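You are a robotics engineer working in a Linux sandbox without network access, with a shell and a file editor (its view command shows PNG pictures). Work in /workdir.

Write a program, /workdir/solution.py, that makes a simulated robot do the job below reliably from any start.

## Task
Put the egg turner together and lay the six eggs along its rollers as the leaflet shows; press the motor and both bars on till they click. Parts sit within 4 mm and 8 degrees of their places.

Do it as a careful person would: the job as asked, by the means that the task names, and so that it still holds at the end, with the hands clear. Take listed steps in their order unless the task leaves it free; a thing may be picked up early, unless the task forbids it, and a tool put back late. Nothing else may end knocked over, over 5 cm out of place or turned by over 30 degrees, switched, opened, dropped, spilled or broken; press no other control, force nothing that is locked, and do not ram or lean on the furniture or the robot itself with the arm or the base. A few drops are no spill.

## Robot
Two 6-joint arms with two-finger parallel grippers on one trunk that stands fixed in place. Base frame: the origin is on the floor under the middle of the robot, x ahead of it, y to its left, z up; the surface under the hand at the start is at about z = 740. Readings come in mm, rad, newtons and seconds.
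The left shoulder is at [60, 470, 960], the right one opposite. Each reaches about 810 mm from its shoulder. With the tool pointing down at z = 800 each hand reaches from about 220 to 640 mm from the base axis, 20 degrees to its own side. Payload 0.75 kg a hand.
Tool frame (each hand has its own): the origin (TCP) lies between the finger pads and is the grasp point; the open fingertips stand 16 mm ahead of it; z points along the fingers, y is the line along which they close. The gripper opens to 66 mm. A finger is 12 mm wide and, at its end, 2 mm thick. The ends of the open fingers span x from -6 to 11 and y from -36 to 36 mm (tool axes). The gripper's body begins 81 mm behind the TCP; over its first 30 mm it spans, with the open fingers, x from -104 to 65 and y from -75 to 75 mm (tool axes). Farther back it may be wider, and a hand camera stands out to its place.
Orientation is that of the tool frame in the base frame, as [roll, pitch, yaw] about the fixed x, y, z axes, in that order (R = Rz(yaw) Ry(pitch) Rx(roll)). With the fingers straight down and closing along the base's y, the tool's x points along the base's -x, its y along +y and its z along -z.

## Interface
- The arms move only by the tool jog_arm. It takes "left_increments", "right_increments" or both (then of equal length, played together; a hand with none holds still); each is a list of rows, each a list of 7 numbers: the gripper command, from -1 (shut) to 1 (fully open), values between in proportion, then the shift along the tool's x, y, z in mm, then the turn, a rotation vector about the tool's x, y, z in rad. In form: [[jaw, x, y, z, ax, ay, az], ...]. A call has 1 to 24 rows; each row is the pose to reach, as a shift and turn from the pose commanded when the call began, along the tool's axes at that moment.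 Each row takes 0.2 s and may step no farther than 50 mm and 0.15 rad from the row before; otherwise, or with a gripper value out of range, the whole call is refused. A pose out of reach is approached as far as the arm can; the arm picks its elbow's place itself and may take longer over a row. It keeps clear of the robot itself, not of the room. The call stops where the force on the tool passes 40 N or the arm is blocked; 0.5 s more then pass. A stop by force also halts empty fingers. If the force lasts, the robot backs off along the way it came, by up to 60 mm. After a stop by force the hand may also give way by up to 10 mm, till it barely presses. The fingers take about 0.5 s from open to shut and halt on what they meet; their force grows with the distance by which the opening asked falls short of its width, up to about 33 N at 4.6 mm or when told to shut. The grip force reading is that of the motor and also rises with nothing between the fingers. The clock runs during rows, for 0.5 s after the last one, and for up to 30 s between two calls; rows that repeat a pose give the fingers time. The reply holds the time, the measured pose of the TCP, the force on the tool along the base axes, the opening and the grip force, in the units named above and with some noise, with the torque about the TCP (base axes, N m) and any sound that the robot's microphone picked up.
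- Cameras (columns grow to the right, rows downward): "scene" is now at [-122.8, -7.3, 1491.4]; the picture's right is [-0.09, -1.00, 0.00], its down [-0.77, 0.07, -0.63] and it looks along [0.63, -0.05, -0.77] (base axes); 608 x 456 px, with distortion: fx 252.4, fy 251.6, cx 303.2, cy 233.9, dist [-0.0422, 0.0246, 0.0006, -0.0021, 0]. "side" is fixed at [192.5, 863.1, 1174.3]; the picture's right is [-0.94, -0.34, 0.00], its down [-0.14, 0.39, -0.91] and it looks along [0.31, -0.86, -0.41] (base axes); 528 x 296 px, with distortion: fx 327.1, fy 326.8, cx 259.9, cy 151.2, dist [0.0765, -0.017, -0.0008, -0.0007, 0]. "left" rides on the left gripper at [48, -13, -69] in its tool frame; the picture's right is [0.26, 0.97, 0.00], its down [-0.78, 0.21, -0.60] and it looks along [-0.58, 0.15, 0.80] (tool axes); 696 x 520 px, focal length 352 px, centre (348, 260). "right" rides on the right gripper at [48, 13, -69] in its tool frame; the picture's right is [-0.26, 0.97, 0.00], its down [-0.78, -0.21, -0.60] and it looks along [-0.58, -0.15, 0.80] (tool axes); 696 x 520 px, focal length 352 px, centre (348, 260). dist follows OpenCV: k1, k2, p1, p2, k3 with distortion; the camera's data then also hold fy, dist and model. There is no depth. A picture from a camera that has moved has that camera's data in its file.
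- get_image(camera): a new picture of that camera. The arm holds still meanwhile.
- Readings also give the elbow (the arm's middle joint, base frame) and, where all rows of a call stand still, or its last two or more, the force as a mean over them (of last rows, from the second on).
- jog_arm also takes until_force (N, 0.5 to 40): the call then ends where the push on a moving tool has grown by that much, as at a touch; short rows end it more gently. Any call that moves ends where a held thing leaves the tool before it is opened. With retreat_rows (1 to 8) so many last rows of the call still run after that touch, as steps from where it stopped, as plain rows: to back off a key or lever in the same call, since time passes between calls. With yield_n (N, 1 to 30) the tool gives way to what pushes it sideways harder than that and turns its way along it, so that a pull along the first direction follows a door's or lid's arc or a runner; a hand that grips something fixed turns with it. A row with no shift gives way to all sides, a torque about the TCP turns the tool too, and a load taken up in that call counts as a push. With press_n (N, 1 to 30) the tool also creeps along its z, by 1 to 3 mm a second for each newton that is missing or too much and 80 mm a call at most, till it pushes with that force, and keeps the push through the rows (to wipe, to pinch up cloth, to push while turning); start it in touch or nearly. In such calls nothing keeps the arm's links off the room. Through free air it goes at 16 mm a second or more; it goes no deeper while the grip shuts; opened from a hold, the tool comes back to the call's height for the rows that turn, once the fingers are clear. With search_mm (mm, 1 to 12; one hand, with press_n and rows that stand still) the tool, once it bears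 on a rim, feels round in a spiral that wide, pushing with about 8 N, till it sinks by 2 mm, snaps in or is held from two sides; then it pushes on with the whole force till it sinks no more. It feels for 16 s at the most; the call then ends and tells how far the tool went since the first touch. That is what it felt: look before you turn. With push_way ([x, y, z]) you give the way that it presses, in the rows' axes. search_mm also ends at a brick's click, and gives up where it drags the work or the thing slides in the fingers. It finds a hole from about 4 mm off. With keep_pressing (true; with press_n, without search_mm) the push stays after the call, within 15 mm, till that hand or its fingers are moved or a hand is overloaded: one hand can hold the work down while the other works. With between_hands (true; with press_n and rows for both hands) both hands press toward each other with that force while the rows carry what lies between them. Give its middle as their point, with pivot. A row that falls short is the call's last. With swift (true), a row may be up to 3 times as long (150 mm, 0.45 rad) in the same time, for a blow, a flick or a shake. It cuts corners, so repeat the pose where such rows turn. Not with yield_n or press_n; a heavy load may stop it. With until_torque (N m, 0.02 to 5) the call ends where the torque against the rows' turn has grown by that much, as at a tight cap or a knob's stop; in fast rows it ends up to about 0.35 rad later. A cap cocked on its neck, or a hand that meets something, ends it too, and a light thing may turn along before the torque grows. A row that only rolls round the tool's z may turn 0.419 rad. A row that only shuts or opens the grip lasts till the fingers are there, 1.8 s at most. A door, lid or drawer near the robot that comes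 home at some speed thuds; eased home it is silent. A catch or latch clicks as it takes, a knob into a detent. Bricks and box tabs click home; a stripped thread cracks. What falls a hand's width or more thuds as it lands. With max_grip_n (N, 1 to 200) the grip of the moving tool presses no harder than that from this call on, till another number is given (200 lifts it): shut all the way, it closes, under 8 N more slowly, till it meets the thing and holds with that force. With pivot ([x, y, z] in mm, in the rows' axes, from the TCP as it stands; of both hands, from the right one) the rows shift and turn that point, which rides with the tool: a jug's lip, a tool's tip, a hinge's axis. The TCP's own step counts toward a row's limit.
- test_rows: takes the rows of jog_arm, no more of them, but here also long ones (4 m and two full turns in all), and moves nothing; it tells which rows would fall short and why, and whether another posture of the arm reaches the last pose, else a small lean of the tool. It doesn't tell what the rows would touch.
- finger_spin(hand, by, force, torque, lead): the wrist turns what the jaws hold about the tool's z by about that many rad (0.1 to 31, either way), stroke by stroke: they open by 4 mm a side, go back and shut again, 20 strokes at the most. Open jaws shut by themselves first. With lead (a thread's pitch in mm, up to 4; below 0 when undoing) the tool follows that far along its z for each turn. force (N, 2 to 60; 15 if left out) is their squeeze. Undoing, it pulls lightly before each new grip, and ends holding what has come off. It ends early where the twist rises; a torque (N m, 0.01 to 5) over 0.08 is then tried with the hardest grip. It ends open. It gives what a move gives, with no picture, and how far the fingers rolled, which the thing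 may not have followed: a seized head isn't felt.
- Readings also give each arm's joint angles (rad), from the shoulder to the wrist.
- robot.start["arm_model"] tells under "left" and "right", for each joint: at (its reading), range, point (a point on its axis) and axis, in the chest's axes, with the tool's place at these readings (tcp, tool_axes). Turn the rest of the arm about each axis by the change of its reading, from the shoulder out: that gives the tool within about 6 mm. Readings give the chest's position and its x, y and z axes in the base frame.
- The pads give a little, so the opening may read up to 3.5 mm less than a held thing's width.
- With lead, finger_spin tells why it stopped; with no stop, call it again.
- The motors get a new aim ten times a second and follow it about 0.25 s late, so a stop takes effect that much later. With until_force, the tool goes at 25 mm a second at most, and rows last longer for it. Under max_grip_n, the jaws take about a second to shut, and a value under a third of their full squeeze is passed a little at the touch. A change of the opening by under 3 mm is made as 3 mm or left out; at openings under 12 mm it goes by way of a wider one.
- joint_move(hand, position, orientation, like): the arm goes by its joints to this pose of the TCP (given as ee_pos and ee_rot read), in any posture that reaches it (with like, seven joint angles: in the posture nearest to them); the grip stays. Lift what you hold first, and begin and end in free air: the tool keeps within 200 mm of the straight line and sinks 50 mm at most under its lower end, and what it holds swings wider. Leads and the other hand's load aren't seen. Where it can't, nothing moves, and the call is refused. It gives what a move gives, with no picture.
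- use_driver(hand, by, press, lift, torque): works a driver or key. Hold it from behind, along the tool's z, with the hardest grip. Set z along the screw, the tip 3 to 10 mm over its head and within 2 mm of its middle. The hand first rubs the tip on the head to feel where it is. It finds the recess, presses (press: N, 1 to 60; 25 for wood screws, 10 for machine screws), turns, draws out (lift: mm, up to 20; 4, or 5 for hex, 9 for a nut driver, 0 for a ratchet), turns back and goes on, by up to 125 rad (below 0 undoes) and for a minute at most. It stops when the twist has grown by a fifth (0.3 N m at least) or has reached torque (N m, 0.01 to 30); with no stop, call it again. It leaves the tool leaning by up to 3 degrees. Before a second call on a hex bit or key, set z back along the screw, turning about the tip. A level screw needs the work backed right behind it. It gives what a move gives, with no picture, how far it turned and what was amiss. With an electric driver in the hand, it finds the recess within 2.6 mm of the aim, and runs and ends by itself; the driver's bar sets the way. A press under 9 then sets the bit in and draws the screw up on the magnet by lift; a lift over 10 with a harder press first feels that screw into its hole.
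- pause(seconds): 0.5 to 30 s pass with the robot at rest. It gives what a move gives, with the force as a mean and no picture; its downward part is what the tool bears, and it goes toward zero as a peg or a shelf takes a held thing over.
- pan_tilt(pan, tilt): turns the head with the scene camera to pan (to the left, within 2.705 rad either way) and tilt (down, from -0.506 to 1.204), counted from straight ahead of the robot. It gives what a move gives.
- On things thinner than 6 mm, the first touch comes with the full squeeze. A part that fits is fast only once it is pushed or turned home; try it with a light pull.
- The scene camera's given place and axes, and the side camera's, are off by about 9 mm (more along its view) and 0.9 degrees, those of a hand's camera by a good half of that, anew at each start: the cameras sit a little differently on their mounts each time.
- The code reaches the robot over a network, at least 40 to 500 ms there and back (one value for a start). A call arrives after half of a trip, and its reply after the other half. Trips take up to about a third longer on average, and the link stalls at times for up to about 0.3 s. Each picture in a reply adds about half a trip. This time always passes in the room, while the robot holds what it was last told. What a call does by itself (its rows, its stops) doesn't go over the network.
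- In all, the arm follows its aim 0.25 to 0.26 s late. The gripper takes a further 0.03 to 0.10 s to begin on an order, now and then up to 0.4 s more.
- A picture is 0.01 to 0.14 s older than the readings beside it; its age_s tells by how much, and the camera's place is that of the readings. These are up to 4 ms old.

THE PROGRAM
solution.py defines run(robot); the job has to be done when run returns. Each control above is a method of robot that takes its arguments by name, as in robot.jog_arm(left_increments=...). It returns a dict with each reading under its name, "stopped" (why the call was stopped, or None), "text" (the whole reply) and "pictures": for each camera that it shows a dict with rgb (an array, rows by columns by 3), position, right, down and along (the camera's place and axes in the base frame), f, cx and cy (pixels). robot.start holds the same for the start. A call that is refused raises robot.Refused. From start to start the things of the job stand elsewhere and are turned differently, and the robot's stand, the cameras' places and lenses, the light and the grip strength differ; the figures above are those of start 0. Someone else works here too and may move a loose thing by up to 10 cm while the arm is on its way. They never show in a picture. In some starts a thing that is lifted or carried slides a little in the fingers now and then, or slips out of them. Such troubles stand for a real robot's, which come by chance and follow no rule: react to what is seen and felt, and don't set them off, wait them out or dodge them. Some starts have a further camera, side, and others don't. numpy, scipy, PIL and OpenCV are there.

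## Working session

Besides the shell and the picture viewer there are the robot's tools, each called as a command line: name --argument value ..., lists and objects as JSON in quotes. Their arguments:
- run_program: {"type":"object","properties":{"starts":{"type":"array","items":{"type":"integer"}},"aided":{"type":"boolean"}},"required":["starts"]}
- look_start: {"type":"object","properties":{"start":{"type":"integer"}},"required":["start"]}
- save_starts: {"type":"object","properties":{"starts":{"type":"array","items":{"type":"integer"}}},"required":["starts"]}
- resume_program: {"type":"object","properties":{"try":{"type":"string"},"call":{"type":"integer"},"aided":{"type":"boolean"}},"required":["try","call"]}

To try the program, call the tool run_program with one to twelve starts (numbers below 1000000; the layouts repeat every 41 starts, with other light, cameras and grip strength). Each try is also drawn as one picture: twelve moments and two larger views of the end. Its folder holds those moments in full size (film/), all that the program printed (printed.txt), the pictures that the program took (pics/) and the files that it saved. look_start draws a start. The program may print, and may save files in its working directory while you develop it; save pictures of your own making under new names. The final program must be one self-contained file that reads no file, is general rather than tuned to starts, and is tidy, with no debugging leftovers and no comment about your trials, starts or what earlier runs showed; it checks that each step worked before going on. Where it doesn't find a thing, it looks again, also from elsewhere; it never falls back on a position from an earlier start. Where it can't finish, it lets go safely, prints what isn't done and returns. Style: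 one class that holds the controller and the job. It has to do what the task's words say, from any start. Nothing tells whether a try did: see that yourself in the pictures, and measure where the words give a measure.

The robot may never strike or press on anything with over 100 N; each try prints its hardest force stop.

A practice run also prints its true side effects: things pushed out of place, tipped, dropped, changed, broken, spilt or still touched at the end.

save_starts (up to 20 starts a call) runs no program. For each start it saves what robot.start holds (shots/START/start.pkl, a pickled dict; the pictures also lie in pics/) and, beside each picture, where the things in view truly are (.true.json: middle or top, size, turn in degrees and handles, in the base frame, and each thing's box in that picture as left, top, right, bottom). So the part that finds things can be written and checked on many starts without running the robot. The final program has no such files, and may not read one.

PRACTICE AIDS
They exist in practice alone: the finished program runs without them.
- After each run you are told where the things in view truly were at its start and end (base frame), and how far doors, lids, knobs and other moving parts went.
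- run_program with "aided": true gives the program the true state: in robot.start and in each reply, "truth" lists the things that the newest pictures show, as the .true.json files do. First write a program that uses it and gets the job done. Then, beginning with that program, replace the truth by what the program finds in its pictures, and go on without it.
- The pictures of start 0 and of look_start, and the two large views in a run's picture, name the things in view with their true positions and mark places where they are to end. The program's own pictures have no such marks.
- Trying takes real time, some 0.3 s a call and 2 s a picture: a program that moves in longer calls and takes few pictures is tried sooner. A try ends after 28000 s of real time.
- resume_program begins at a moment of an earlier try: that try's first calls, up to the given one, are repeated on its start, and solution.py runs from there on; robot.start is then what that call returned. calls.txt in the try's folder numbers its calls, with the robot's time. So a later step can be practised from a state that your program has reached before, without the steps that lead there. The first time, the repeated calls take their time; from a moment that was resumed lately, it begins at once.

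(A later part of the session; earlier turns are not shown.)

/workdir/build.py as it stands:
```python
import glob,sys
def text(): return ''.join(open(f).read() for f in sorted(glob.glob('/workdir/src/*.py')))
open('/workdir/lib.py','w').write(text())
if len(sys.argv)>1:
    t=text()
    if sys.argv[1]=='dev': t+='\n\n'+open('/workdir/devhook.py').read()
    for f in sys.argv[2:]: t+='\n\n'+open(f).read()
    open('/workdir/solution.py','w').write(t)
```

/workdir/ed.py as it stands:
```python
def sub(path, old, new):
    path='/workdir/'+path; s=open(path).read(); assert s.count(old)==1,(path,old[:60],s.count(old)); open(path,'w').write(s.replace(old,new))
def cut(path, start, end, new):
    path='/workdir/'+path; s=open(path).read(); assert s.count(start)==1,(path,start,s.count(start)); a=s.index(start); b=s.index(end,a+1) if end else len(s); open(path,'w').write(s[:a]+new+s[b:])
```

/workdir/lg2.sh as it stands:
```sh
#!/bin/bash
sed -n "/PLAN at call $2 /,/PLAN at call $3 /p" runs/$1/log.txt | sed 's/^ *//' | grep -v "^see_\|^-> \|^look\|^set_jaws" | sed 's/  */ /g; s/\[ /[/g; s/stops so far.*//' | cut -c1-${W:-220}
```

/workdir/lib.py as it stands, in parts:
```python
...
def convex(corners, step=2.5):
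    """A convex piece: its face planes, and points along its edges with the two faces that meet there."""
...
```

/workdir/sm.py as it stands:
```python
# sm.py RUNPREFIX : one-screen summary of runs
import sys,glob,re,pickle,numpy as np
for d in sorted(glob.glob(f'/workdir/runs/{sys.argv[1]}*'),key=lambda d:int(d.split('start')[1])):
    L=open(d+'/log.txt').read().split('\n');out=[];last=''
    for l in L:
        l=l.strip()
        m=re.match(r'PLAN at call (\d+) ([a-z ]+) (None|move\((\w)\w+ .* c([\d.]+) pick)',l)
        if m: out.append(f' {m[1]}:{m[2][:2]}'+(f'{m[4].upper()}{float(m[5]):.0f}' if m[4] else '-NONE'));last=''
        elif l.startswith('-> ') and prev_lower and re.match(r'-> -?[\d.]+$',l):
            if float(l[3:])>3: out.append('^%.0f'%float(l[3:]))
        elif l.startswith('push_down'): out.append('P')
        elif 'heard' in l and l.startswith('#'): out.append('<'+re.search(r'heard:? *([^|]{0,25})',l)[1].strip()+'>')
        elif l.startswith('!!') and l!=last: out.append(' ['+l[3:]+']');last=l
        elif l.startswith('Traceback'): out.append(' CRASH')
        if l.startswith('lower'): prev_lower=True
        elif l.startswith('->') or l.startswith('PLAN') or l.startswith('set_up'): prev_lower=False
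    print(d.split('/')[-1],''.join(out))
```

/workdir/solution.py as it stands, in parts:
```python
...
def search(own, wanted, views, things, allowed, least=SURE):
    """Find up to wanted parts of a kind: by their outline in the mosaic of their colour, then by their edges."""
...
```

```bash
cd /workdir && ./lg2.sh 040_start32 160 281 | grep "SEEN\|FOUND idler\|!!\|^place\|refit.*idler" | cut -c1-170 | head -20; echo; ./lg2.sh 040_start42 129 210 | grep "SEEN\|FOUND idler\|!!\|^place\|refit.*idler" | cut -c1-170 | head -20; echo; ./lg2.sh 040_start52 561 572 | cut -c1-260 | tail -14; echo; awk '/PLAN at call 883/{f=1} f' runs/040_start32/log.txt | grep "PLAN\|SEEN.*egg.*seat None\|!!" | cut -c1-190 | head -30
```

```text
refit F19 idler gear V42 s0.96 n95 [-1.1 -0.6 -1.9] [-2.1 3.4 -2.1]
refit F20 idler gear V42 s0.96 n95 [-1.1 -0.6 -1.9] [-2.1 3.4 -2.1]
SEEN True idler gear[636.8 309.7 753.3] x [0.87, 0.49, -0.0] seat None TRUE [634, 310, 753] yaw 120 tilt 0
refit F21 idler gear V43 s0.91 n199 [-0.1 -0.4 -1.1] [-0.4 0.7 0.1]
SEEN True idler gear[636.8 309.4 753.3] x [0.87, 0.5, -0.0] seat None TRUE [634, 310, 753] yaw 120 tilt 0
place left <[393.2 -19.9 761.4] t180> None (t=408)
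refit F22 idler gear V44 s0.79 n63 [0.6 -2.2 -0.1] [0. -0.3 0.2]
refit F23 idler gear V45 s0.78 n63 [0. 0. 0.5] [-0. -0.2 0. ]
refit F24 idler gear V46 s0.47 n87 [1.4 -0.7 -2.7] [0. 3.8 -5.3]
SEEN False idler gear[393.2 -19.9 761.4] x [1.0, -0.0, 0.0] seat None TRUE [393, -44, 761] yaw -89 tilt 124
refit F25 idler gear V46 s0.44 n96 [-3.8 -1.4 0.5] [-0. 2.5 15.1]
refit F26 idler gear V46 s0.44 n96 [-3.8 -1.4 0.5] [-0. 2.5 15.1]
SEEN False idler gear[393.2 -19.9 761.4] x [1.0, -0.0, 0.0] seat None TRUE [393, -44, 761] yaw -89 tilt 124
!! the idler gear did not stay where it was put
!! STEP Lost the idler gear did not stay where it was put 
refit F27 idler gear V47 s0.80 n65 [-0.1 -0.3 -0.7] [0. 0.6 0.4]
SEEN True idler gear[525.7 -86.1 768. ] x [1.0, 0.01, -0.0] seat 1 TRUE [524, -86, 768] yaw -90 tilt 11
refit F28 idler gear V47 s0.90 n68 [0.4 -0.4 -1.1] [0. 0.1 2.6]
SEEN True idler gear[525.2 -29.5 768. ] x [1.0, 0.04, 0.0] seat 2 TRUE [523, -30, 768] yaw 90 tilt 56
FOUND idler gear[394.2 -43.9 761.4] x [1.0, 0.05, -0.05] TRUE [393, -44, 761] yaw -89 tilt 124

SEEN True roller[450.7 192.3 768.4] x [1.0, -0.0, 0.0] seat None TRUE [443, 197, 768] yaw -90 tilt 8
refit F13 idler gear V38 s0.86 n103 [0.4 1.5 1.6] [0.9 0.7 -0.5]
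SEEN True idler gear[402.7 272.3 753.4] x [-0.64, 0.77, -0.0] seat None TRUE [394, 276, 753] yaw 40 tilt 0
refit F14 idler gear V38 s0.92 n99 [0. 0.2 1.5] [0.1 0. 0.5]
refit F15 idler gear V38 s0.92 n99 [0. 0.2 1.5] [0.1 0. 0.5]
SEEN True idler gear[351.7 252. 753.5] x [-0.23, 0.97, -0.0] seat None TRUE [344, 256, 753] yaw 14 tilt 0
refit F16 idler gear V39 s0.89 n194 [-0.4 -0.1 1.1] [-0.2 -0.1 0.1]
SEEN True idler gear[351.6 252. 753.6] x [-0.23, 0.97, -0.0] seat None TRUE [344, 256, 753] yaw 14 tilt 0
place left <[395.8 -74.3 761.4] t180> None (t=369)
refit F17 idler gear V40 s0.86 n43 [-0.1 0.4 -0.1] [0. 0. 0.1]
refit F18 idler gear V41 s0.91 n44 [-0. -0. -0.] [-0. 0. 0.2]
refit F19 idler gear V42 s0.44 n93 [-0.5 0. 0.9] [0. 0.3 0.2]
SEEN False idler gear[395.8 -74.3 761.4] x [1.0, -0.01, 0.0] seat None TRUE [391, -94, 761] yaw 90 tilt 82
refit F20 idler gear V42 s0.52 n82 [-2. -5.6 0.5] [0. 2.4 8.1]
refit F21 idler gear V42 s0.52 n82 [-2. -5.6 0.5] [0. 2.4 8.1]
SEEN False idler gear[395.8 -74.3 761.4] x [1.0, -0.01, 0.0] seat None TRUE [391, -94, 761] yaw 90 tilt 82
!! the idler gear did not stay where it was put
!! STEP Lost the idler gear did not stay where it was put 
refit F23 idler gear V43 s0.71 n62 [1.1 -0.1 -1.1] [-0. -0.7 4.2]
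SEEN True idler gear[527.5 -85.6 768. ] x [1.0, 0.08, 0.0] seat 2 TRUE [523, -80, 768] yaw 90 tilt 11

glide right <[309.6 -194.8 804.2] t19> 
#570 jog_arm r 4 F [-1.7 -2.6 0.9] w 55.9 0.1 
miss [-0.6 -0.1 0.3] [1.3 -0.1 3.8]
lower right <[309.6 -194.8 782.4] t19> (t=1343)
glide right <[309.6 -194.8 782.4] t19> 
#571 jog_arm r 8 F [0.1 1.5 2.5] w 55.9 0.0 right hand out of reach, approached as far as the arm can: row 7 (row 7: the arm would meet the robot's body; short by 3.0 mm and 0.0 rad)
!! the right arm was stopped
!! the right arm was stopped
!! the right arm was stopped
!! STEP Trouble the right arm was stopped 
glide right <[309.5 -194.1 865. ] t20> (t=1345)
#572 jog_arm r 12 F [-0.4 -0.4 -3.3] w 55.9 0.1 
miss [1.6 1.2 0.8] [3.4 -1.6 7.8]
PLAN at call 572 motor move(right motor[319.2 -192.9 740.9] [564.5 -100.8 748. ] g25 c1.7 pick0.8 o56 place0.8 l0.5) seat0 0.1s

PLAN at call 883 egg move(right egg[ 327.5 -256.1  760. ] [409.5 -30.3 787. ] g11 c0.4 pick0.0 o52 place0.4 l1.0) seat5 1.7s
    SEEN True egg[ 328.3 -254.3  759.6] x [0.63, 0.77, -0.1] seat None TRUE [326, -255, 759] yaw -53 tilt 47 pitch 13
  SEEN True egg[ 328.1 -254.2  759.9] x [0.62, 0.74, -0.26] seat None TRUE [326, -255, 759] yaw -53 tilt 47 pitch 13
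  SEEN True egg[414.1 -31.1 787. ] x [1.0, -0.07, 0.0] seat None TRUE [410, -31, 785] yaw -110 tilt 45 pitch 26
    SEEN True egg[413.6 -31.7 789.4] x [0.98, -0.2, 0.0] seat None TRUE [410, -31, 785] yaw -110 tilt 45 pitch 26
PLAN at call 916 egg move(right egg[413.6 -31.7 789.4] [409.6 -30.3 787. ] g8 c0.6 pick0.3 o52 place0.3 l1.0) seat5 2.6s
  SEEN True egg[413.2 -30.4 786.9] x [0.89, -0.01, -0.45] seat None TRUE [410, -31, 785] yaw -110 tilt 45 pitch 26
PLAN at call 942 egg move(right egg[ 631.1 -435.7  759.7] [ 475.1 -142.3  787. ] g9 c0.5 pick0.2 o52 place0.2 l1.0) seat0 1.6s
    SEEN True egg[ 631.6 -435.4  760.1] x [0.97, -0.23, -0.04] seat None TRUE [630, -435, 760] yaw -103 tilt 0 pitch 0
  SEEN True egg[ 631.7 -435.4  760.3] x [0.97, -0.22, -0.02] seat None TRUE [630, -435, 760] yaw -103 tilt 0 pitch 0
PLAN at call 974 egg move(right egg[ 646.6 -219.4  759.7] [409.5 -86.3 787. ] g13 c1.6 pick1.3 o57 place0.3 l1.0) seat4 1.6s
    SEEN True egg[ 646.8 -219.1  760.3] x [-0.61, 0.79, 0.02] seat None TRUE [645, -219, 760] yaw 37 tilt 0 pitch 0
  SEEN True egg[ 647.  -219.1  760.4] x [-0.62, 0.78, 0.05] seat None TRUE [645, -219, 760] yaw 37 tilt 0 pitch 0
PLAN at call 1006 egg move(right egg[ 654.1 -100.6  759.6] [ 409.5 -142.3  787. ] g5 c6.3 pick4.9 o57 place1.0 l2.1) seat3 1.6s
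    SEEN True egg[ 653.8 -100.2  760.1] x [1.0, -0.08, -0.04] seat None TRUE [651, -100, 760] yaw -94 tilt 0 pitch 0
  SEEN True egg[ 653.8 -100.3  760.3] x [1.0, -0.08, -0.03] seat None TRUE [651, -100, 760] yaw -94 tilt 0 pitch 0
PLAN at call 1046 egg move(right egg[ 475.3 -141.6  787. ] [ 475.1 -142.4  787. ] g11 c1.2 pick1.0 o48 place0.2 l1.0) seat0 1.2s
```

```bash
cd /workdir && python build.py final && python - <<'E'
import ast,re,collections
src=open('solution.py').read(); tree=ast.parse(src)
names=collections.Counter(n.id for n in ast.walk(tree) if isinstance(n,ast.Name) and isinstance(n.ctx,ast.Load))
names.update(n.attr for n in ast.walk(tree) if isinstance(n,ast.Attribute) and isinstance(n.ctx,ast.Load))
defs=[n.name for n in ast.walk(tree) if isinstance(n,(ast.FunctionDef,ast.ClassDef))]
for n in tree.body:
    if isinstance(n,ast.Assign):
        defs+=[x.id for t in n.targets for x in ast.walk(t) if isinstance(x,ast.Name)]
    if isinstance(n,(ast.Import,ast.ImportFrom)): defs+=[a.asname or a.name for a in n.names]
print('unused',[d for d in defs if not names[d]])
for f in ast.walk(tree):
    if isinstance(f,ast.FunctionDef):
        st={n.id for n in ast.walk(f) if isinstance(n,ast.Name) and isinstance(n.ctx,ast.Store)}|{a.arg for a in f.args.args}
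        ld={n.id for n in ast.walk(f) if isinstance(n,ast.Name) and isinstance(n.ctx,ast.Load)}
        if st-ld-{'_','self'}: print(f.name,st-ld)
print(len(src.splitlines()),'lines; longest',max(map(len,src.splitlines())), sum(len(l)>130 for l in src.splitlines()))
print([l for l in src.splitlines() if re.search(r'print\(|open\(|pickle|truth',l)])
E
sed -n 1,77p src/a_math.py; cat src/z_run.py
```

```text
unused ['run', '__init__', '__init__']
blobs {'_', 'count'}
2044 lines; longest 131 1
['def footprint(model, at, size=CELLS.shape[:2], corner=CORNER):', '    taken = sum((footprint(thing.kind.model, thing.at) for thing in things if thing.kind.seats), np.zeros(allowed.shape)) > 0', '        inside = footprint(own.model, at, (2 * half + 1,) * 2, -half * CELL)', '        peaks[cv2.dilate(footprint(own.model, at), disc(7)) > 0] = 0', '            print(f"Trouble: {trouble}")', '            print(f"Not sure: {doubt}")', '        print("Not done: " + ", ".join(own.name for own in self.undone()) if self.undone() else "Done.")']
from functools import lru_cache
from itertools import product

import cv2
import numpy as np
from scipy.optimize import least_squares
from scipy.spatial import ConvexHull
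from scipy.spatial.transform import Rotation

X, Y, Z = np.eye(3)
TABLE = 740.0


class Record:
    """A bundle of named values."""

    def __init__(self, **values):
        vars(self).update(values)


class Trouble(Exception):
    """A step did not work out."""


class Lost(Trouble):
    """Something has to be looked for anew."""


# ---------------------------------------------------------------- poses (4 x 4, mm)

def unit(v):
    return v / (np.linalg.norm(v, axis=-1, keepdims=True) + 1e-12)


def pose(place=(0, 0, 0), axes=None):
    out = np.eye(4)
    out[:3, 3] = place
    if axes is not None:
        out[:3, :3] = axes
    return out


def spin(vector):
    return cv2.Rodrigues(np.asarray(vector, float))[0]


def turn_of(axes):
    return Rotation.from_matrix(axes[:3, :3]).as_rotvec()


def screw(step):
    return pose(step[:3], spin(step[3:]))


def inverse(at):
    return pose(-at[:3, :3].T @ at[:3, 3], at[:3, :3].T)


def apply(at, points):
    return points @ at[:3, :3].T + at[:3, 3]


def shifted(at, by):
    return pose(at[:3, 3] + by, at[:3, :3])


def nudged(at, step):
    """Shift a pose and turn it about its own origin, both along the outer axes."""
    return pose(at[:3, 3] + step[:3], spin(step[3:]) @ at[:3, :3])


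def offset(start, end):
    """The step that nudges start onto end."""
    return np.r_[end[:3, 3] - start[:3, 3], turn_of(end[:3, :3] @ start[:3, :3].T)]


def along(axis, up=Z):


def run(robot):
    EggTurner(robot).work()
```

```bash
cd /workdir && grep -n "def blobs" -A10 src/e_colour.py; awk 'length>130' solution.py; sed -n 120,288p src/g_ground.py | cut -c1-150
```

```text
49:def blobs(view, name, least):
50-    """Pixel lists of the patches of a colour, largest first."""
51-    mask = ((colour_map(view, name) > 0.5) & (view.blocked == 0)).astype(np.uint8)
52-    count, labels, stats, _ = cv2.connectedComponentsWithStats(mask)
53-    order = [k for k in np.argsort(-stats[:, 4]) if k and stats[k, 4] >= least]
54-    return [np.argwhere(labels == k)[:, ::-1].astype(float) for k in order]
55-
56-
57-def on_plane(view, spots, height):
58-    rays = np.concatenate([(spots - CENTRE) / FOCAL, np.ones_like(spots[..., :1])], -1) @ view.camera[:3, :3].T
59-    return view.camera[:3, 3] + rays * (height - view.camera[2, 3]) / np.minimum(rays[..., 2:], -0.05)
    body = convex([(x * (17 - cut), y * (22 - cut), z) for x in (-1, 1) for y in (-1, 1) for cut, z in ((0, 0), (0, 40), (2, 42))])


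def near(things, own, at):
    """The shapes and poses of the things that may hide parts of this one."""
    size = np.linalg.norm(own.model.corners, axis=1).max()
    return [(other.kind.model, other.at) for other in things
            if distance(other.kind.model.solids, apply(inverse(other.at), at[None, :3, 3]), size + 30)[0] < size + 25]


def merit(own, result):
    """A fit's score, less what it loses for sinking into the table or for showing too little."""
    sunk = TABLE - 6 - apply(result.at, own.model.corners)[:, 2].min()
    return result.score * min(1, result.count / 20) - max(sunk, 0) / 25


def identify(own, guesses, views, others):
    """Fit a part from each of several guessed poses, and keep the best."""
    loose = (8, 8, 5, 0.02, 0.04, 0.3)
    scale = min(350 / np.linalg.norm(views[0].camera[:3, 3] - guesses[0][:3, 3]), 2.5)
    results = []
    for guess in guesses:
        axes = along(guess[:3, 0] * [1, 1, 0] + 1e-6 * X)
        rough = fit(own.model, guess, views[:1], loose, (int(9 * scale), int(4 * scale)), others, own.colour, axes)
        for start, reaches in ((rough.at, (4, 3)), (guess, (int(6 * scale), 4, 3))):
            results.append((fit(own.model, start, views[:1], loose, reaches, others, axes=axes, prior=guess), guess, axes))
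    results.sort(key=lambda entry: -merit(own, entry[0]))
    loose = (10, 10, 7, 0.03, 0.06, 0.4)
    finer = []
    for result, guess, axes in results[:5]:
        finer.append(fit(own.model, result.at, views, loose, (6, 3, 3), others, axes=axes, prior=guess))
        finer[-1].score = (merit(own, finer[-1]) + merit(own, result)) / 2
    return max(finer, key=lambda result: result.score)


def refit(own, at, views, others, slack, turns, axes=np.eye(3)):
    """Fit a thing that lies within about slack mm, and turns rad about the axes, of a pose."""
    away = np.linalg.norm(views[-1].camera[:3, 3] - apply(at, own.middle))
    reach = int(np.clip(1.5 * np.max(slack) * FOCAL / away, 6, 30))
    loose = (*np.broadcast_to(slack, 3), *turns)
    rough = fit(own.model, at, views[-1:], loose, (reach, reach // 2), others, own.colour, axes)
    tries = ((at, (reach, reach // 2 + 1, 4, 3)), (at, (5, 3, 3)), (rough.at, (6, 3, 3)))
    return max((fit(own.model, start, views, loose, reaches, others, axes=axes, prior=at) for start, reaches in tries),
               key=lambda result: result.score)


def refit_part(own, at, views, others, slack):
    level = along(at[:3, 0] * [1, 1, 0] + 1e-6 * X)
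    standing = abs(at[2, 0]) > 0.95
    return refit(own, at, views, others, slack, (own.lean if standing else 0.01, own.lean, 0.15), level)


def settled(own, at):
    """The pose with the tilt of the most alike of the ways in which a part rests."""
    rest = min(own.rests, key=lambda rest: abs(np.arcsin(rest[2, 0]) - np.arcsin(np.clip(at[2, 0], -1, 1))))
    return pose(at[:3, 3], along(at[:3, 0] * [1, 1, 0] + 1e-6 * X) @ rest[:3, :3])


def true_axis(own, at, views, others):
    """One picture does not tell how an egg is pitched, but each gives a plane that holds its axis."""
    planes = 0.003 * (np.eye(3) - np.outer(at[:3, 0], at[:3, 0]))
    for view in views:
        seen = refit(own, at, [view], others, 4, (0.01, 0.2, 0.2), upturned(own, at)[:3, :3])
        if seen.score > 0.7 and seen.count > 25:
            normal = unit(np.cross(seen.at[:3, 3] - view.camera[:3, 3], seen.at[:3, 0]))
            planes = planes + np.outer(normal, normal)
    axis = np.linalg.eigh(planes)[1][:, 0]
    return pose(at[:3, 3], along(axis * np.sign(axis @ at[:3, 0])))


def pointed(at, views, others):
    """Of an egg's pose and that pose turned end for end, the one that its outlines follow closely."""
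    def sharpness(guess):
        results = [fit(EGG.model, guess, [view], (4, 4, 4, 0.001, 0.01, 0.01), (8, 4, 3, 3), others,
                       axes=upturned(EGG, guess)[:3, :3]) for view in views]
        return sum(result.sharp * result.count for result in results)

    return upturned(EGG, max((at, at @ HALF_TURN), key=sharpness))


def by_teeth(at, view):
    """Where a gear shows its face, its teeth tell its pose better than a smooth outline does."""
    if abs(unit(view.camera[:3, 3] - at[:3, 3]) @ at[:3, 0]) < 0.45:
        return at
    best = max((fit(TOOTHED_GEAR, at @ pose(axes=spin(X * turn)), [view], (3, 3, 3, 0.15, 0.15, 0.15), (6, 4, 3, 3))
                for turn in np.radians([-6.75, -2.25, 2.25, 6.75])), key=lambda result: result.sharp)
    return best.at if best.score > 0.7 else at


def fills(own, at, view, alike):
    """Whether a part's colour shows within its outline at a pose, and nowhere just outside it but on parts alike."""
    seen = inverse(view.camera) @ at
    scale, inside = FOCAL / max(seen[2, 3], 40), silhouette(own.model, seen)
    coloured = (colour_map(view, own.colour) > 0.5) & (view.blocked == 0)
    for other in alike:
        coloured &= silhouette(own.model, inverse(view.camera) @ other, int(3 * scale)) == 0
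    away = cv2.distanceTransform(1 - inside, cv2.DIST_L2, 3) / scale
    return ((coloured & (inside > 0)).sum() > 0.1 * inside.sum()
            and (coloured & (away > 1) & (away < 10)).sum() < 13 * scale ** 2)


def ends_of(own, at):
    half, top = own.model.corners[:, 1:].max(0)
    return apply(at, np.array([(0, half, top), (0, -half, top)]))


def shows_ends(own, at, view):
    """Whether a picture tells where a bar lies along its length: by both its ends, or by one that is seen steeply."""
    ends = ends_of(own, at)
    ahead = apply(inverse(view.camera), ends)
    shown = (sample(view.blocked, pixels(ahead)) == 0) & (ahead[:, 2] > 10)
    return shown.all() or (shown & (unit(view.camera[:3, 3] - ends)[:, 2] > 0.85)).any()


def slid_along(own, at, view):
    """How far a bar lies from a pose along its length, where its colour plainly ends elsewhere."""
    half_width, half, top = own.model.corners.max(0)
    places, shifts = np.arange(-half - 30, half + 30, 0.5), np.arange(-25, 25.1, 0.5)
    lines = np.array([[(x * half_width, y, z) for y in places] for x in (-0.7, 0.7) for z in (0, top)])
    ahead = apply(inverse(view.camera) @ at, lines)
    spots = pixels(ahead)
    shown = ((sample(view.blocked, spots) == 0) & (ahead[..., 2] > 10)).all(0)
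    coloured = sample(colour_map(view, own.colour), spots).reshape(2, 2, -1).min(1).max(0)
    votes = (2 * coloured - 1) * shown * np.linalg.norm(np.gradient(spots[1], axis=0), axis=1)
    gains = (np.abs(places - shifts[:, None]) < half) @ votes - 9 * (shifts != 0) - 0.2 * np.abs(shifts)
    return shifts[gains.argmax()] if gains.max() > 0 else 0


def lying(own):
    """All the ways in which a part may lie, with its middle over the origin."""
    yaws = np.radians(np.arange(0, 360, own.yaw_step))
    poses = [pose(axes=spin(Z * yaw)) @ rest for rest in own.rests
             for yaw in (yaws[:1] if own.round and abs(rest[2, 0]) > 0.99 else
                         yaws[yaws < np.pi] if own.flip is not None and abs(rest[2, 0]) < 0.01 else yaws)]
    return [shifted(at, apply(at, own.middle) * [-1, -1, 0] + Z * TABLE) for at in poses]


def search(own, wanted, views, things, allowed, least=SURE):
    """Find up to wanted parts of a kind: by their outline in the mosaic of their colour, then by their edges."""
    poses = lying(own)
    heights = [apply(at, own.middle)[2] for at in poses]
    mosaics = {height: mosaic(views, own.colour, height + 3) for height in set(np.round(heights))}
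    half = int(np.linalg.norm(own.model.corners, axis=1).max() / CELL) + 8
    taken = sum((footprint(thing.kind.model, thing.at) for thing in things if thing.kind.seats), np.zeros(allowed.shape)) > 0
    scores = []
    for at, height in zip(poses, np.round(heights)):
        inside = footprint(own.model, at, (2 * half + 1,) * 2, -half * CELL)
        ring = cv2.dilate(inside, disc(5)) - cv2.dilate(inside, disc(1))
        score = cv2.filter2D(mosaics[height] * ~taken, -1, inside / inside.sum() - ring / ring.sum())
        scores.append(np.clip(score * 250, 0, 255).astype(np.uint8))
    scores = np.array(scores)
    peaks, found = scores.max(0) * allowed, {}
    for _ in range(wanted + 9):
        row, column = np.unravel_index(peaks.argmax(), peaks.shape)
        if sum(worth > SURE for worth in found.values()) == wanted or peaks[row, column] < 250 * least:
            break
        low = np.maximum([row - 5, column - 5], 0)
        window = scores[:, low[0]:row + 6, low[1]:column + 6]
        tops = window.max((1, 2))
        guesses = [shifted(poses[k], [*CELLS[tuple(low + np.unravel_index(window[k].argmax(), window[k].shape))], 0])
                   for k in np.argsort(-tops.astype(int))[:8 if half > 40 else 28] if tops[k] > 0.6 * tops.max()]
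        seeing = best_views(views, own, guesses[0])
        result = identify(own, guesses, seeing, near([*things, *found], own, guesses[0])) if seeing else None
        at = guesses[0]
        if result and result.score ** 2 * peaks[row, column] > 250 * least:
            ray = seeing[0].camera[:3, 3] - result.at[:3, 3]
            sunk = max(TABLE - apply(result.at, own.body.corners)[:, 2].min(), 0) if own.seats else 0
            at = upturned(own, shifted(result.at, ray * sunk / ray[2]))
            found[thing_of(own, at)] = result.score ** 2 * peaks[row, column] / 250
        peaks[cv2.dilate(footprint(own.model, at), disc(7)) > 0] = 0
```

```bash
cd /workdir && python - <<'E'
from ed import sub
sub('src/e_colour.py','''    count, labels, stats, _ = cv2.connectedComponentsWithStats(mask)
''','''    labels, stats = cv2.connectedComponentsWithStats(mask)[1:3]
''')
sub('src/d_models.py','''    body = convex([(x * (17 - cut), y * (22 - cut), z) for x in (-1, 1) for y in (-1, 1) for cut, z in ((0, 0), (0, 40), (2, 42))])
''','''    body = convex([(x * (17 - cut), y * (22 - cut), z)
                   for x, y in product((-1, 1), repeat=2) for cut, z in ((0, 0), (0, 40), (2, 42))])
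''')
sub('src/a_math.py','''from functools import lru_cache
''','''"""Put the egg turner together and lay the eggs on its rollers.

The hand cameras first calibrate both arms on the frame and the racks. Each part is then found by its colour and edges,
carried by the hand that suits it best (by way of a free spot where need be), and checked in its seat, in the leaflet's
order: idler gears, rollers, motor, wide bar, narrow bar, thermometer, eggs.
"""
from functools import lru_cache
''')
E
python build.py dev && python -c "import solution" && python -c "print([41*k+l for k,l in zip(range(5,40),[2,3,7,9,13,16,18,19,29,33,0,4,14,21,22,39,5,6,10,12,17,26,30,31])])"
```

```text
[207, 249, 294, 337, 382, 426, 469, 511, 562, 607, 615, 660, 711, 759, 801, 859, 866, 908, 953, 996, 1042, 1092, 1137, 1179]
```

run_program --starts '[207,249,294,337,382,426,469,511]' --aided true

```text
start 207: the program ran to its end; ended at 2271 s after 939 calls; force stops 0; side effects: none; picture: runs/041_start207/film.png
truly, at the start (base frame, mm): egg roller middle [488.0, 473.0, 758.0], turned 62.0 degrees; egg roller middle [443.0, 299.0, 768.0], turned -90.0 degrees; egg roller middle [443.0, 251.0, 768.0], turned -90.0 degrees; egg roller middle [443.0, 203.0, 768.0], turned -90.0 degrees; idler gear middle [580.0, 413.0, 752.0], turned 75.0 degrees; idler gear middle [624.0, 87.0, 753.0], turned -116.0 degrees; idler gear middle [622.0, 167.0, 753.0], turned -127.0 degrees; dial thermometer middle [485.0, -335.0, 766.0], turned 165.0 degrees; pullet egg middle [652.0, -112.0, 760.0], turned 155.0 degrees; pullet egg middle [482.0, -483.0, 760.0], turned 156.0 degrees; pullet egg middle [376.0, -399.0, 760.0], turned 82.0 degrees; pullet egg middle [694.0, -351.0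, 760.0], turned 76.0 degrees; pullet egg middle [497.0, -207.0, 767.0], turned -140.0 degrees; pullet egg middle [463.0, -402.0, 760.0], turned 98.0 degrees; turner motor middle [332.0, -231.0, 761.0], turned 42.0 degrees; wide gear bar middle [294.0, 11.0, 747.0], turned -91.0 degrees
truly, at the end (base frame, mm): egg roller middle [449.0, -14.0, 768.0], turned -90.0 degrees; egg roller middle [449.0, 42.0, 768.0], turned -90.0 degrees; egg roller middle [448.0, 98.0, 768.0], turned -90.0 degrees; egg roller middle [447.0, -70.0, 768.0], turned -90.0 degrees; idler gear middle [523.0, 14.0, 768.0], turned 89.0 degrees; idler gear middle [524.0, -42.0, 768.0], turned -90.0 degrees; idler gear middle [524.0, 70.0, 768.0], turned -90.0 degrees; dial thermometer middle [561.0, 74.0, 769.0], turned 57.0 degrees; pullet egg middle [473.0, -42.0, 786.0], turned -89.0 degrees; pullet egg middle [473.0, 70.0, 786.0], turned -90.0 degrees; pullet egg middle [408.0, 70.0, 786.0], turned -90.0 degrees; pullet egg middle [406.0, -42.0, 786.0], turned -90.0 degrees; pullet egg middle [474.0, 14.0, 786.0], turned -90.0 degrees; pullet egg middle [407.0, 14.0, 786.0], turned -90.0 degrees; turner motor middle [547.0, -98.0, 769.0], turned -90.0 degrees; wide gear bar middle [524.0, 0.0, 792.0], turned -90.0 degrees
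Trouble: the roller slipped out of the fingers
Done.
calls 939 views 189 t 2270.9 cpu 133 MB 368

start 249: the program ran to its end; ended at 2160 s after 841 calls; force stops 0; side effects: none; picture: runs/041_start249/film.png
truly, at the start (base frame, mm): egg roller middle [443.0, 247.0, 768.0], turned -90.0 degrees; egg roller middle [443.0, 198.0, 768.0], turned -90.0 degrees; egg roller middle [443.0, 151.0, 768.0], turned -90.0 degrees; egg roller middle [443.0, 102.0, 768.0], turned -90.0 degrees; idler gear middle [591.0, 59.0, 752.0], turned -14.0 degrees; idler gear middle [471.0, 338.0, 753.0], turned -160.0 degrees; idler gear middle [653.0, 287.0, 753.0], turned -168.0 degrees; dial thermometer middle [394.0, -271.0, 758.0], turned 0.0 degrees; pullet egg middle [468.0, -304.0, 768.0], turned -90.0 degrees; pullet egg middle [652.0, -189.0, 760.0], turned 23.0 degrees; pullet egg middle [432.0, -527.0, 760.0], turned 52.0 degrees; pullet egg middle [665.0, -281.0, 760.0], turned 105.0 degrees; pullet egg middle [414.0, -427.0, 760.0], turned -162.0 degrees; pullet egg middle [638.0, -480.0, 760.0], turned 139.0 degrees; turner motor middle [691.0, -390.0, 761.0], turned 8.0 degrees; wide gear bar middle [291.0, -126.0, 747.0], turned -95.0 degrees
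truly, at the end (base frame, mm): egg roller middle [451.0, -2.0, 768.0], turned -90.0 degrees; egg roller middle [451.0, -58.0, 768.0], turned -90.0 degrees; egg roller middle [451.0, -114.0, 768.0], turned -90.0 degrees; egg roller middle [450.0, -170.0, 768.0], turned -90.0 degrees; idler gear middle [527.0, -142.0, 768.0], turned 90.0 degrees; idler gear middle [527.0, -30.0, 768.0], turned 90.0 degrees; idler gear middle [525.0, -86.0, 768.0], turned 90.0 degrees; dial thermometer middle [564.0, -26.0, 769.0], turned 97.0 degrees; pullet egg middle [410.0, -30.0, 786.0], turned -90.0 degrees; pullet egg middle [409.0, -142.0, 786.0], turned -90.0 degrees; pullet egg middle [474.0, -30.0, 786.0], turned -90.0 degrees; pullet egg middle [410.0, -86.0, 787.0], turned -90.0 degrees; pullet egg middle [475.0, -86.0, 787.0], turned -90.0 degrees; pullet egg middle [475.0, -142.0, 786.0], turned -90.0 degrees; turner motor middle [549.0, -198.0, 769.0], turned -90.0 degrees; wide gear bar middle [526.0, -100.0, 792.0], turned 90.0 degrees
Done.
calls 841 views 162 t 2159.9 cpu 133 MB 374

start 294: the program ran to its end; ended at 1848 s after 840 calls; force stops 0; side effects: none; picture: runs/041_start294/film.png
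truly, at the start (base frame, mm): egg roller middle [443.0, 447.0, 768.0], turned -90.0 degrees; egg roller middle [443.0, 398.0, 768.0], turned -90.0 degrees; egg roller middle [443.0, 351.0, 768.0], turned -90.0 degrees; egg roller middle [443.0, 302.0, 768.0], turned -90.0 degrees; idler gear middle [620.0, 484.0, 752.0], turned 103.0 degrees; idler gear middle [315.0, 237.0, 752.0], turned 149.0 degrees; idler gear middle [644.0, 181.0, 753.0], turned -65.0 degrees; dial thermometer middle [394.0, -87.0, 758.0], turned 14.0 degrees; pullet egg middle [416.0, -236.0, 761.0], turned -90.0 degrees; pullet egg middle [466.0, -334.0, 759.0], turned 70.0 degrees; pullet egg middle [308.0, -94.0, 760.0], turned -12.0 degrees; pullet egg middle [608.0, -91.0, 760.0], turned 39.0 degrees; pullet egg middle [498.0, -116.0, 768.0], turned 86.0 degrees; pullet egg middle [639.0, -231.0, 760.0], turned 167.0 degrees; turner motor middle [385.0, -368.0, 761.0], turned 83.0 degrees; wide gear bar middle [278.0, 91.0, 747.0], turned -89.0 degrees
truly, at the end (base frame, mm): egg roller middle [449.0, 141.0, 768.0], turned -90.0 degrees; egg roller middle [449.0, 85.0, 768.0], turned -90.0 degrees; egg roller middle [449.0, 29.0, 768.0], turned -90.0 degrees; egg roller middle [450.0, 198.0, 768.0], turned -90.0 degrees; idler gear middle [526.0, 170.0, 768.0], turned 90.0 degrees; idler gear middle [523.0, 114.0, 768.0], turned -90.0 degrees; idler gear middle [525.0, 57.0, 768.0], turned -91.0 degrees; dial thermometer middle [561.0, 173.0, 769.0], turned 74.0 degrees; pullet egg middle [407.0, 58.0, 786.0], turned -91.0 degrees; pullet egg middle [474.0, 113.0, 786.0], turned 89.0 degrees; pullet egg middle [474.0, 57.0, 786.0], turned -91.0 degrees; pullet egg middle [407.0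, 170.0, 786.0], turned -90.0 degrees; pullet egg middle [472.0, 170.0, 786.0], turned -90.0 degrees; pullet egg middle [408.0, 114.0, 786.0], turned -90.0 degrees; turner motor middle [547.0, 2.0, 769.0], turned -90.0 degrees; wide gear bar middle [524.0, 100.0, 792.0], turned -90.0 degrees
Done.
calls 840 views 165 t 1847.5 cpu 126 MB 369

start 337: the program ran to its end; ended at 1933 s after 909 calls; force stops 0; side effects: none; picture: runs/041_start337/film.png
truly, at the start (base frame, mm): egg roller middle [410.0, 398.0, 758.0], turned 30.0 degrees; egg roller middle [393.0, 248.0, 768.0], turned -90.0 degrees; egg roller middle [393.0, 201.0, 768.0], turned -90.0 degrees; egg roller middle [393.0, 152.0, 768.0], turned -90.0 degrees; idler gear middle [288.0, 329.0, 753.0], turned 37.0 degrees; idler gear middle [612.0, 178.0, 752.0], turned -121.0 degrees; idler gear middle [596.0, 78.0, 753.0], turned -122.0 degrees; dial thermometer middle [427.0, -236.0, 771.0], turned -41.0 degrees; pullet egg middle [599.0, -364.0, 760.0], turned -119.0 degrees; pullet egg middle [268.0, -473.0, 760.0], turned -107.0 degrees; pullet egg middle [517.0, -385.0, 768.0], turned -69.0 degrees; pullet egg middle [623.0, -196.0, 760.0], turned -171.0 degrees; pullet egg middle [588.0, -17.0, 760.0], turned 147.0 degrees; pullet egg middle [250.0, -254.0, 760.0], turned -121.0 degrees; turner motor middle [347.0, -312.0, 761.0], turned 83.0 degrees; wide gear bar middle [264.0, -69.0, 747.0], turned -89.0 degrees
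truly, at the end (base frame, mm): egg roller middle [401.0, -121.0, 768.0], turned -90.0 degrees; egg roller middle [400.0, 48.0, 768.0], turned -90.0 degrees; egg roller middle [400.0, -8.0, 768.0], turned -90.0 degrees; egg roller middle [400.0, -64.0, 768.0], turned -90.0 degrees; idler gear middle [475.0, -93.0, 768.0], turned -90.0 degrees; idler gear middle [477.0, -36.0, 768.0], turned 90.0 degrees; idler gear middle [477.0, 20.0, 768.0], turned -90.0 degrees; dial thermometer middle [513.0, 24.0, 769.0], turned -154.0 degrees; pullet egg middle [425.0, 20.0, 786.0], turned -90.0 degrees; pullet egg middle [425.0, -92.0, 786.0], turned -90.0 degrees; pullet egg middle [358.0, 20.0, 786.0], turned -90.0 degrees; pullet egg middle [359.0, -36.0, 786.0], turned -90.0 degrees; pullet egg middle [360.0, -93.0, 786.0], turned -90.0 degrees; pullet egg middle [425.0, -36.0, 786.0], turned -90.0 degrees; turner motor middle [499.0, -148.0, 769.0], turned -90.0 degrees; wide gear bar middle [476.0, -50.0, 792.0], turned 90.0 degrees
Trouble: the idler gear does not go into its place
Trouble: the idler gear did not stay where it was put
Done.
calls 909 views 189 t 1932.9 cpu 128 MB 408

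start 382: the program ran to its end; ended at 2048 s after 916 calls; force stops 0; side effects: none; picture: runs/041_start382/film.png
truly, at the start (base frame, mm): egg roller middle [443.0, 247.0, 768.0], turned -90.0 degrees; egg roller middle [443.0, 198.0, 768.0], turned -90.0 degrees; egg roller middle [534.0, 349.0, 758.0], turned -82.0 degrees; egg roller middle [443.0, 102.0, 768.0], turned -90.0 degrees; idler gear middle [399.0, 296.0, 753.0], turned -97.0 degrees; idler gear middle [640.0, 119.0, 753.0], turned 64.0 degrees; idler gear middle [376.0, 150.0, 761.0], turned -168.0 degrees; dial thermometer middle [406.0, -438.0, 758.0], turned 88.0 degrees; pullet egg middle [648.0, -168.0, 760.0], turned 120.0 degrees; pullet egg middle [305.0, -306.0, 760.0], turned -174.0 degrees; pullet egg middle [410.0, -280.0, 759.0], turned 86.0 degrees; pullet egg middle [647.0, -294.0, 759.0], turned -167.0 degrees; pullet egg middle [661.0, -248.0, 759.0], turned -3.0 degrees; pullet egg middle [502.0, -340.0, 768.0], turned -170.0 degrees; turner motor middle [424.0, -517.0, 761.0], turned -156.0 degrees; wide gear bar middle [293.0, -94.0, 747.0], turned -93.0 degrees
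truly, at the end (base frame, mm): egg roller middle [448.0, -58.0, 768.0], turned -90.0 degrees; egg roller middle [446.0, -114.0, 768.0], turned -90.0 degrees; egg roller middle [447.0, -2.0, 768.0], turned -90.0 degrees; egg roller middle [449.0, -171.0, 768.0], turned -90.0 degrees; idler gear middle [523.0, -31.0, 768.0], turned 90.0 degrees; idler gear middle [525.0, -143.0, 768.0], turned -90.0 degrees; idler gear middle [523.0, -87.0, 768.0], turned 90.0 degrees; dial thermometer middle [561.0, -27.0, 769.0], turned -116.0 degrees; pullet egg middle [406.0, -143.0, 786.0], turned -90.0 degrees; pullet egg middle [407.0, -30.0, 787.0], turned -90.0 degrees; pullet egg middle [472.0, -30.0, 786.0], turned -90.0 degrees; pullet egg middle [471.0, -143.0, 786.0], turned 89.0 degrees; pullet egg middle [406.0, -86.0, 787.0], turned 92.0 degrees; pullet egg middle [472.0, -86.0, 787.0], turned -90.0 degrees; turner motor middle [547.0, -199.0, 769.0], turned -90.0 degrees; wide gear bar middle [524.0, -101.0, 792.0], turned 90.0 degrees
Trouble: the motor is not where it was
Done.
calls 916 views 193 t 2048.4 cpu 136 MB 373

start 426: the program ran to its end; ended at 1972 s after 779 calls; force stops 0; side effects: none; picture: runs/041_start426/film.png
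truly, at the start (base frame, mm): egg roller middle [459.0, 320.0, 762.0], turned -157.0 degrees; egg roller middle [443.0, 198.0, 768.0], turned -90.0 degrees; egg roller middle [443.0, 151.0, 768.0], turned -90.0 degrees; egg roller middle [443.0, 102.0, 768.0], turned -90.0 degrees; idler gear middle [562.0, 307.0, 753.0], turned 149.0 degrees; idler gear middle [653.0, 224.0, 753.0], turned 108.0 degrees; idler gear middle [323.0, 237.0, 752.0], turned -39.0 degrees; dial thermometer middle [303.0, -401.0, 758.0], turned -39.0 degrees; pullet egg middle [468.0, -304.0, 768.0], turned -90.0 degrees; pullet egg middle [545.0, -559.0, 760.0], turned 15.0 degrees; pullet egg middle [664.0, -381.0, 760.0], turned 179.0 degrees; pullet egg middle [630.0, -256.0, 759.0], turned -141.0 degrees; pullet egg middle [457.0, -552.0, 760.0], turned -137.0 degrees; pullet egg middle [314.0, -480.0, 760.0], turned 64.0 degrees; turner motor middle [362.0, -292.0, 761.0], turned -179.0 degrees; wide gear bar middle [299.0, -92.0, 747.0], turned -92.0 degrees
truly, at the end (base frame, mm): egg roller middle [448.0, -2.0, 768.0], turned -90.0 degrees; egg roller middle [447.0, -58.0, 768.0], turned -90.0 degrees; egg roller middle [449.0, -171.0, 768.0], turned -90.0 degrees; egg roller middle [449.0, -114.0, 768.0], turned -90.0 degrees; idler gear middle [525.0, -30.0, 768.0], turned -89.0 degrees; idler gear middle [525.0, -86.0, 768.0], turned -90.0 degrees; idler gear middle [523.0, -142.0, 768.0], turned -90.0 degrees; dial thermometer middle [561.0, -26.0, 769.0], turned 133.0 degrees; pullet egg middle [473.0, -142.0, 787.0], turned -90.0 degrees; pullet egg middle [472.0, -86.0, 786.0], turned -91.0 degrees; pullet egg middle [407.0, -86.0, 786.0], turned -90.0 degrees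; pullet egg middle [407.0, -142.0, 787.0], turned 89.0 degrees; pullet egg middle [407.0, -30.0, 787.0], turned -90.0 degrees; pullet egg middle [474.0, -30.0, 786.0], turned -90.0 degrees; turner motor middle [547.0, -198.0, 769.0], turned -90.0 degrees; wide gear bar middle [524.0, -100.0, 792.0], turned 90.0 degrees
Done.
calls 779 views 150 t 1971.6 cpu 131 MB 385

start 469: the program ran to its end; ended at 2236 s after 889 calls; force stops 0; side effects: none; picture: runs/041_start469/film.png
truly, at the start (base frame, mm): egg roller middle [443.0, 247.0, 768.0], turned -90.0 degrees; egg roller middle [443.0, 198.0, 768.0], turned -90.0 degrees; egg roller middle [629.0, 324.0, 758.0], turned -177.0 degrees; egg roller middle [443.0, 102.0, 768.0], turned -90.0 degrees; idler gear middle [531.0, 328.0, 753.0], turned -131.0 degrees; idler gear middle [331.0, 125.0, 752.0], turned -39.0 degrees; idler gear middle [304.0, 218.0, 753.0], turned 107.0 degrees; dial thermometer middle [559.0, -393.0, 766.0], turned -172.0 degrees; pullet egg middle [632.0, -241.0, 760.0], turned -94.0 degrees; pullet egg middle [336.0, -281.0, 760.0], turned 87.0 degrees; pullet egg middle [420.0, -535.0, 760.0], turned 71.0 degrees; pullet egg middle [638.0, -395.0, 760.0], turned -179.0 degrees; pullet egg middle [567.0, -548.0, 760.0], turned 13.0 degrees; pullet egg middle [418.0, -274.0, 762.0], turned -93.0 degrees; turner motor middle [319.0, -505.0, 761.0], turned -8.0 degrees; wide gear bar middle [298.0, -88.0, 747.0], turned -84.0 degrees
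truly, at the end (base frame, mm): egg roller middle [449.0, -59.0, 768.0], turned -90.0 degrees; egg roller middle [448.0, -115.0, 768.0], turned -90.0 degrees; egg roller middle [448.0, -3.0, 768.0], turned -90.0 degrees; egg roller middle [449.0, -172.0, 768.0], turned -90.0 degrees; idler gear middle [524.0, -88.0, 768.0], turned -90.0 degrees; idler gear middle [523.0, -144.0, 768.0], turned 91.0 degrees; idler gear middle [525.0, -31.0, 768.0], turned -90.0 degrees; dial thermometer middle [561.0, -27.0, 769.0], turned -113.0 degrees; pullet egg middle [406.0, -144.0, 786.0], turned -90.0 degrees; pullet egg middle [472.0, -87.0, 786.0], turned -90.0 degrees; pullet egg middle [472.0, -31.0, 786.0], turned -90.0 degrees; pullet egg middle [406.0, -87.0, 786.0], turned -90.0 degrees; pullet egg middle [472.0, -143.0, 786.0], turned -90.0 degrees; pullet egg middle [407.0, -31.0, 786.0], turned -90.0 degrees; turner motor middle [546.0, -199.0, 769.0], turned -90.0 degrees; wide gear bar middle [524.0, -101.0, 792.0], turned -90.0 degrees
Trouble: the roller slipped out of the fingers
Done.
calls 889 views 176 t 2235.4 cpu 159 MB 376

start 511: the program ran to its end; ended at 2090 s after 956 calls; force stops 0; side effects: none; picture: runs/041_start511/film.png
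truly, at the start (base frame, mm): egg roller middle [435.0, 376.0, 758.0], turned 114.0 degrees; egg roller middle [393.0, 248.0, 768.0], turned -90.0 degrees; egg roller middle [393.0, 201.0, 768.0], turned -90.0 degrees; egg roller middle [600.0, 42.0, 758.0], turned 166.0 degrees; idler gear middle [608.0, 187.0, 753.0], turned 89.0 degrees; idler gear middle [591.0, 257.0, 753.0], turned 127.0 degrees; idler gear middle [368.0, 145.0, 761.0], turned 61.0 degrees; dial thermometer middle [499.0, -488.0, 758.0], turned -117.0 degrees; pullet egg middle [361.0, -450.0, 760.0], turned -119.0 degrees; pullet egg middle [354.0, -377.0, 760.0], turned -177.0 degrees; pullet egg middle [358.0, -250.0, 759.0], turned 29.0 degrees; pullet egg middle [602.0, -230.0, 760.0], turned 74.0 degrees; pullet egg middle [467.0, -358.0, 769.0], turned -143.0 degrees; pullet egg middle [572.0, -346.0, 760.0], turned 21.0 degrees; turner motor middle [301.0, -253.0, 761.0], turned -133.0 degrees; wide gear bar middle [257.0, -50.0, 747.0], turned -84.0 degrees
truly, at the end (base frame, mm): egg roller middle [397.0, -121.0, 768.0], turned -90.0 degrees; egg roller middle [398.0, -8.0, 768.0], turned -90.0 degrees; egg roller middle [396.0, -64.0, 768.0], turned -90.0 degrees; egg roller middle [399.0, 48.0, 768.0], turned -90.0 degrees; idler gear middle [474.0, 20.0, 768.0], turned 90.0 degrees; idler gear middle [473.0, -36.0, 768.0], turned 90.0 degrees; idler gear middle [474.0, -92.0, 768.0], turned -90.0 degrees; dial thermometer middle [511.0, 24.0, 769.0], turned 159.0 degrees; pullet egg middle [357.0, -36.0, 786.0], turned -90.0 degrees; pullet egg middle [423.0, -92.0, 787.0], turned -90.0 degrees; pullet egg middle [422.0, 20.0, 786.0], turned -90.0 degrees; pullet egg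 middle [358.0, -93.0, 787.0], turned -90.0 degrees; pullet egg middle [358.0, 20.0, 786.0], turned -90.0 degrees; pullet egg middle [422.0, -36.0, 786.0], turned -90.0 degrees; turner motor middle [497.0, -148.0, 769.0], turned -90.0 degrees; wide gear bar middle [474.0, -50.0, 792.0], turned -90.0 degrees
Trouble: the idler gear is not where it was
Trouble: the left arm was stopped
Done.
calls 956 views 213 t 2090.1 cpu 135 MB 382
```

```bash
cd /workdir && rm -rf runs/041_start*/pics && python sm.py 041 2>&1 | sed 's/\[STEP [^]]*\]//g' | cut -c1-600; for r in 040_start52 041_start207 041_start469; do grep -B40 -m1 "left the tool" runs/$r/log.txt | grep "^pick\|^place\|left the tool\|set_jaws.* 0 \| F .* w [12][0-9]" | tail -5 | cut -c1-190; echo; done
```

```text
041_start207  72:idL4 101:idL4 129:idL13 155:idR2 199:roL2 228:roL1 258:roL1^10^9 298:roL0 [the roller slipped out of the fingers]  359:roL0 398:moR1P<snap> 455:wiL3^10P^4<snap> 528:naL0^8P<snap> 589:thR11 618:thL3^12^12 668:egR10 697:egR4 732:egR3 761:egR1 791:egR5 822:egR11 854:egR1 899:egL2
041_start249  70:idL3 101:idL8 132:idR1 163:idL19 197:idR1 238:roR3 265:roR9 286:roL4 315:roL2 342:roL1 380:moR8 407:moR0P<snap> 462:wiR1^9^11P<snap> 527:naL1P<snap> 588:thR3^10 635:egR1 665:egR0 697:egR0 730:egR1 764:egR2 793:egR4
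041_start294  73:idL2 104:idL4 133:idL4 168:roL1 196:roL0 223:roL0 251:roL0 285:moR13P<snap> 342:wiL1^10P<snap> 406:naL0P<snap> 467:thL2 504:egL3 538:egR3 571:egL9 604:egR3 635:egR9 665:egL1 700:egR9 730:egL2 762:egR10 795:egL2
041_start337  73:idL4 105:idL5^6^8^5^5^5^6^5^8 [the idler gear does not go into its place]  [the idler gear did not stay where it was put]  236:idL5 265:idL4 301:roL3 333:roL1 360:roL1 386:roL0 420:moR0P<snap> 478:wiR1P<snap> 533:naL8 568:naL0P<snap> 627:thR4 668:egR1 696:egR0 726:egR0 760:egR1 794:egR1 821:egR5 866:egR1
041_start382  72:idL3 102:idL7 132:idR1 162:idL12 192:idR1 235:roR3 261:roR9 285:roL4 316:roL2 345:roL1 381:moR0 [the motor is not where it was]  479:moR0P<snap> 533:wiR1^6^10P<snap> 601:naL1P<snap> 667:thR3^11 715:egR1 747:egR0 777:egR0 808:egR1 838:egR2 867:egR3
041_start426  71:idL4 102:idL9 129:idR1 162:idL10 192:idR0 236:roR3 263:roR8 290:roL2 319:roL1 358:moR0P<snap> 412:wiR1P<snap> 467:naL1P<snap> 526:thR3^9 571:egR1 602:egR0 632:egR0 666:egR0 697:egR1 732:egR1
041_start469  70:idL4 102:idL7 132:idR1 164:idR17 170:idL18 199:idR0 246:roR3 275:roR9 298:roL4 [the roller slipped out of the fingers]  364:roL4 395:roL2 423:roL2 462:moR0P<snap> 517:wiR1P<snap> 572:naL1^8P<snap> 644:thR3 684:egR1 718:egR0 749:egR0 779:egR0 812:egR0 844:egR1
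041_start511  113:idR2 [the idler gear is not where it was]  209:idR2 236:idL2 265:idL3 304:roL3 334:roL1 360:roL1 386:roL3 424:moR0P<snap> 480:wiR0P<snap> 535:naL8 [the left arm was stopped]  552:naL8 584:naL0^8 619:naR0^10^9^8^8P<snap> 709:thR3 752:egR1 781:egR0 815:egR0 846:egR0 879:egR0 909:egR1
  set_jaws left 0 200 (t=665)
    #277 jog_arm l 1 F [-0.5  1.   3.6] w 26.4 33.4  
    #278 jog_arm l 10 F [ 0.3 -0.1 -4.2] w 26.4 33.1  
place left <[455.5 -16.1 768. ] t179> 1 (t=670)
    #279 jog_arm l 9 F [-0.2  1.  -0.8] w 0.0 25.9 stopped in row 6 (left hand): the held thing left the tool; the commanded pose is now the measured one 

pick move(left roller[446.6 250.1 768.2] [452.1  96.6 768. ] g1 c0.3 pick0.0 o40 place0.2 l0.5) seat3 (t=711)
  set_jaws left 0 200 (t=730)
    #308 jog_arm l 1 F [ 1.4 -1.3  7.8] w 26.5 28.8  
    #309 jog_arm l 10 F [-0.4 -0.2  0.3] w 0.0 22.6 stopped in row 7 (left hand): the held thing left the tool; the commanded pose is now the measured one 

  set_jaws left 0 200 (t=812)
    #311 jog_arm l 1 F [-1.1  1.5  2.7] w 26.4 32.9  
    #312 jog_arm l 10 F [-0.8  0.2  0.7] w 0.0 25.6 stopped in row 9 (left hand): the held thing left the tool; the commanded pose is now the measured one 
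```

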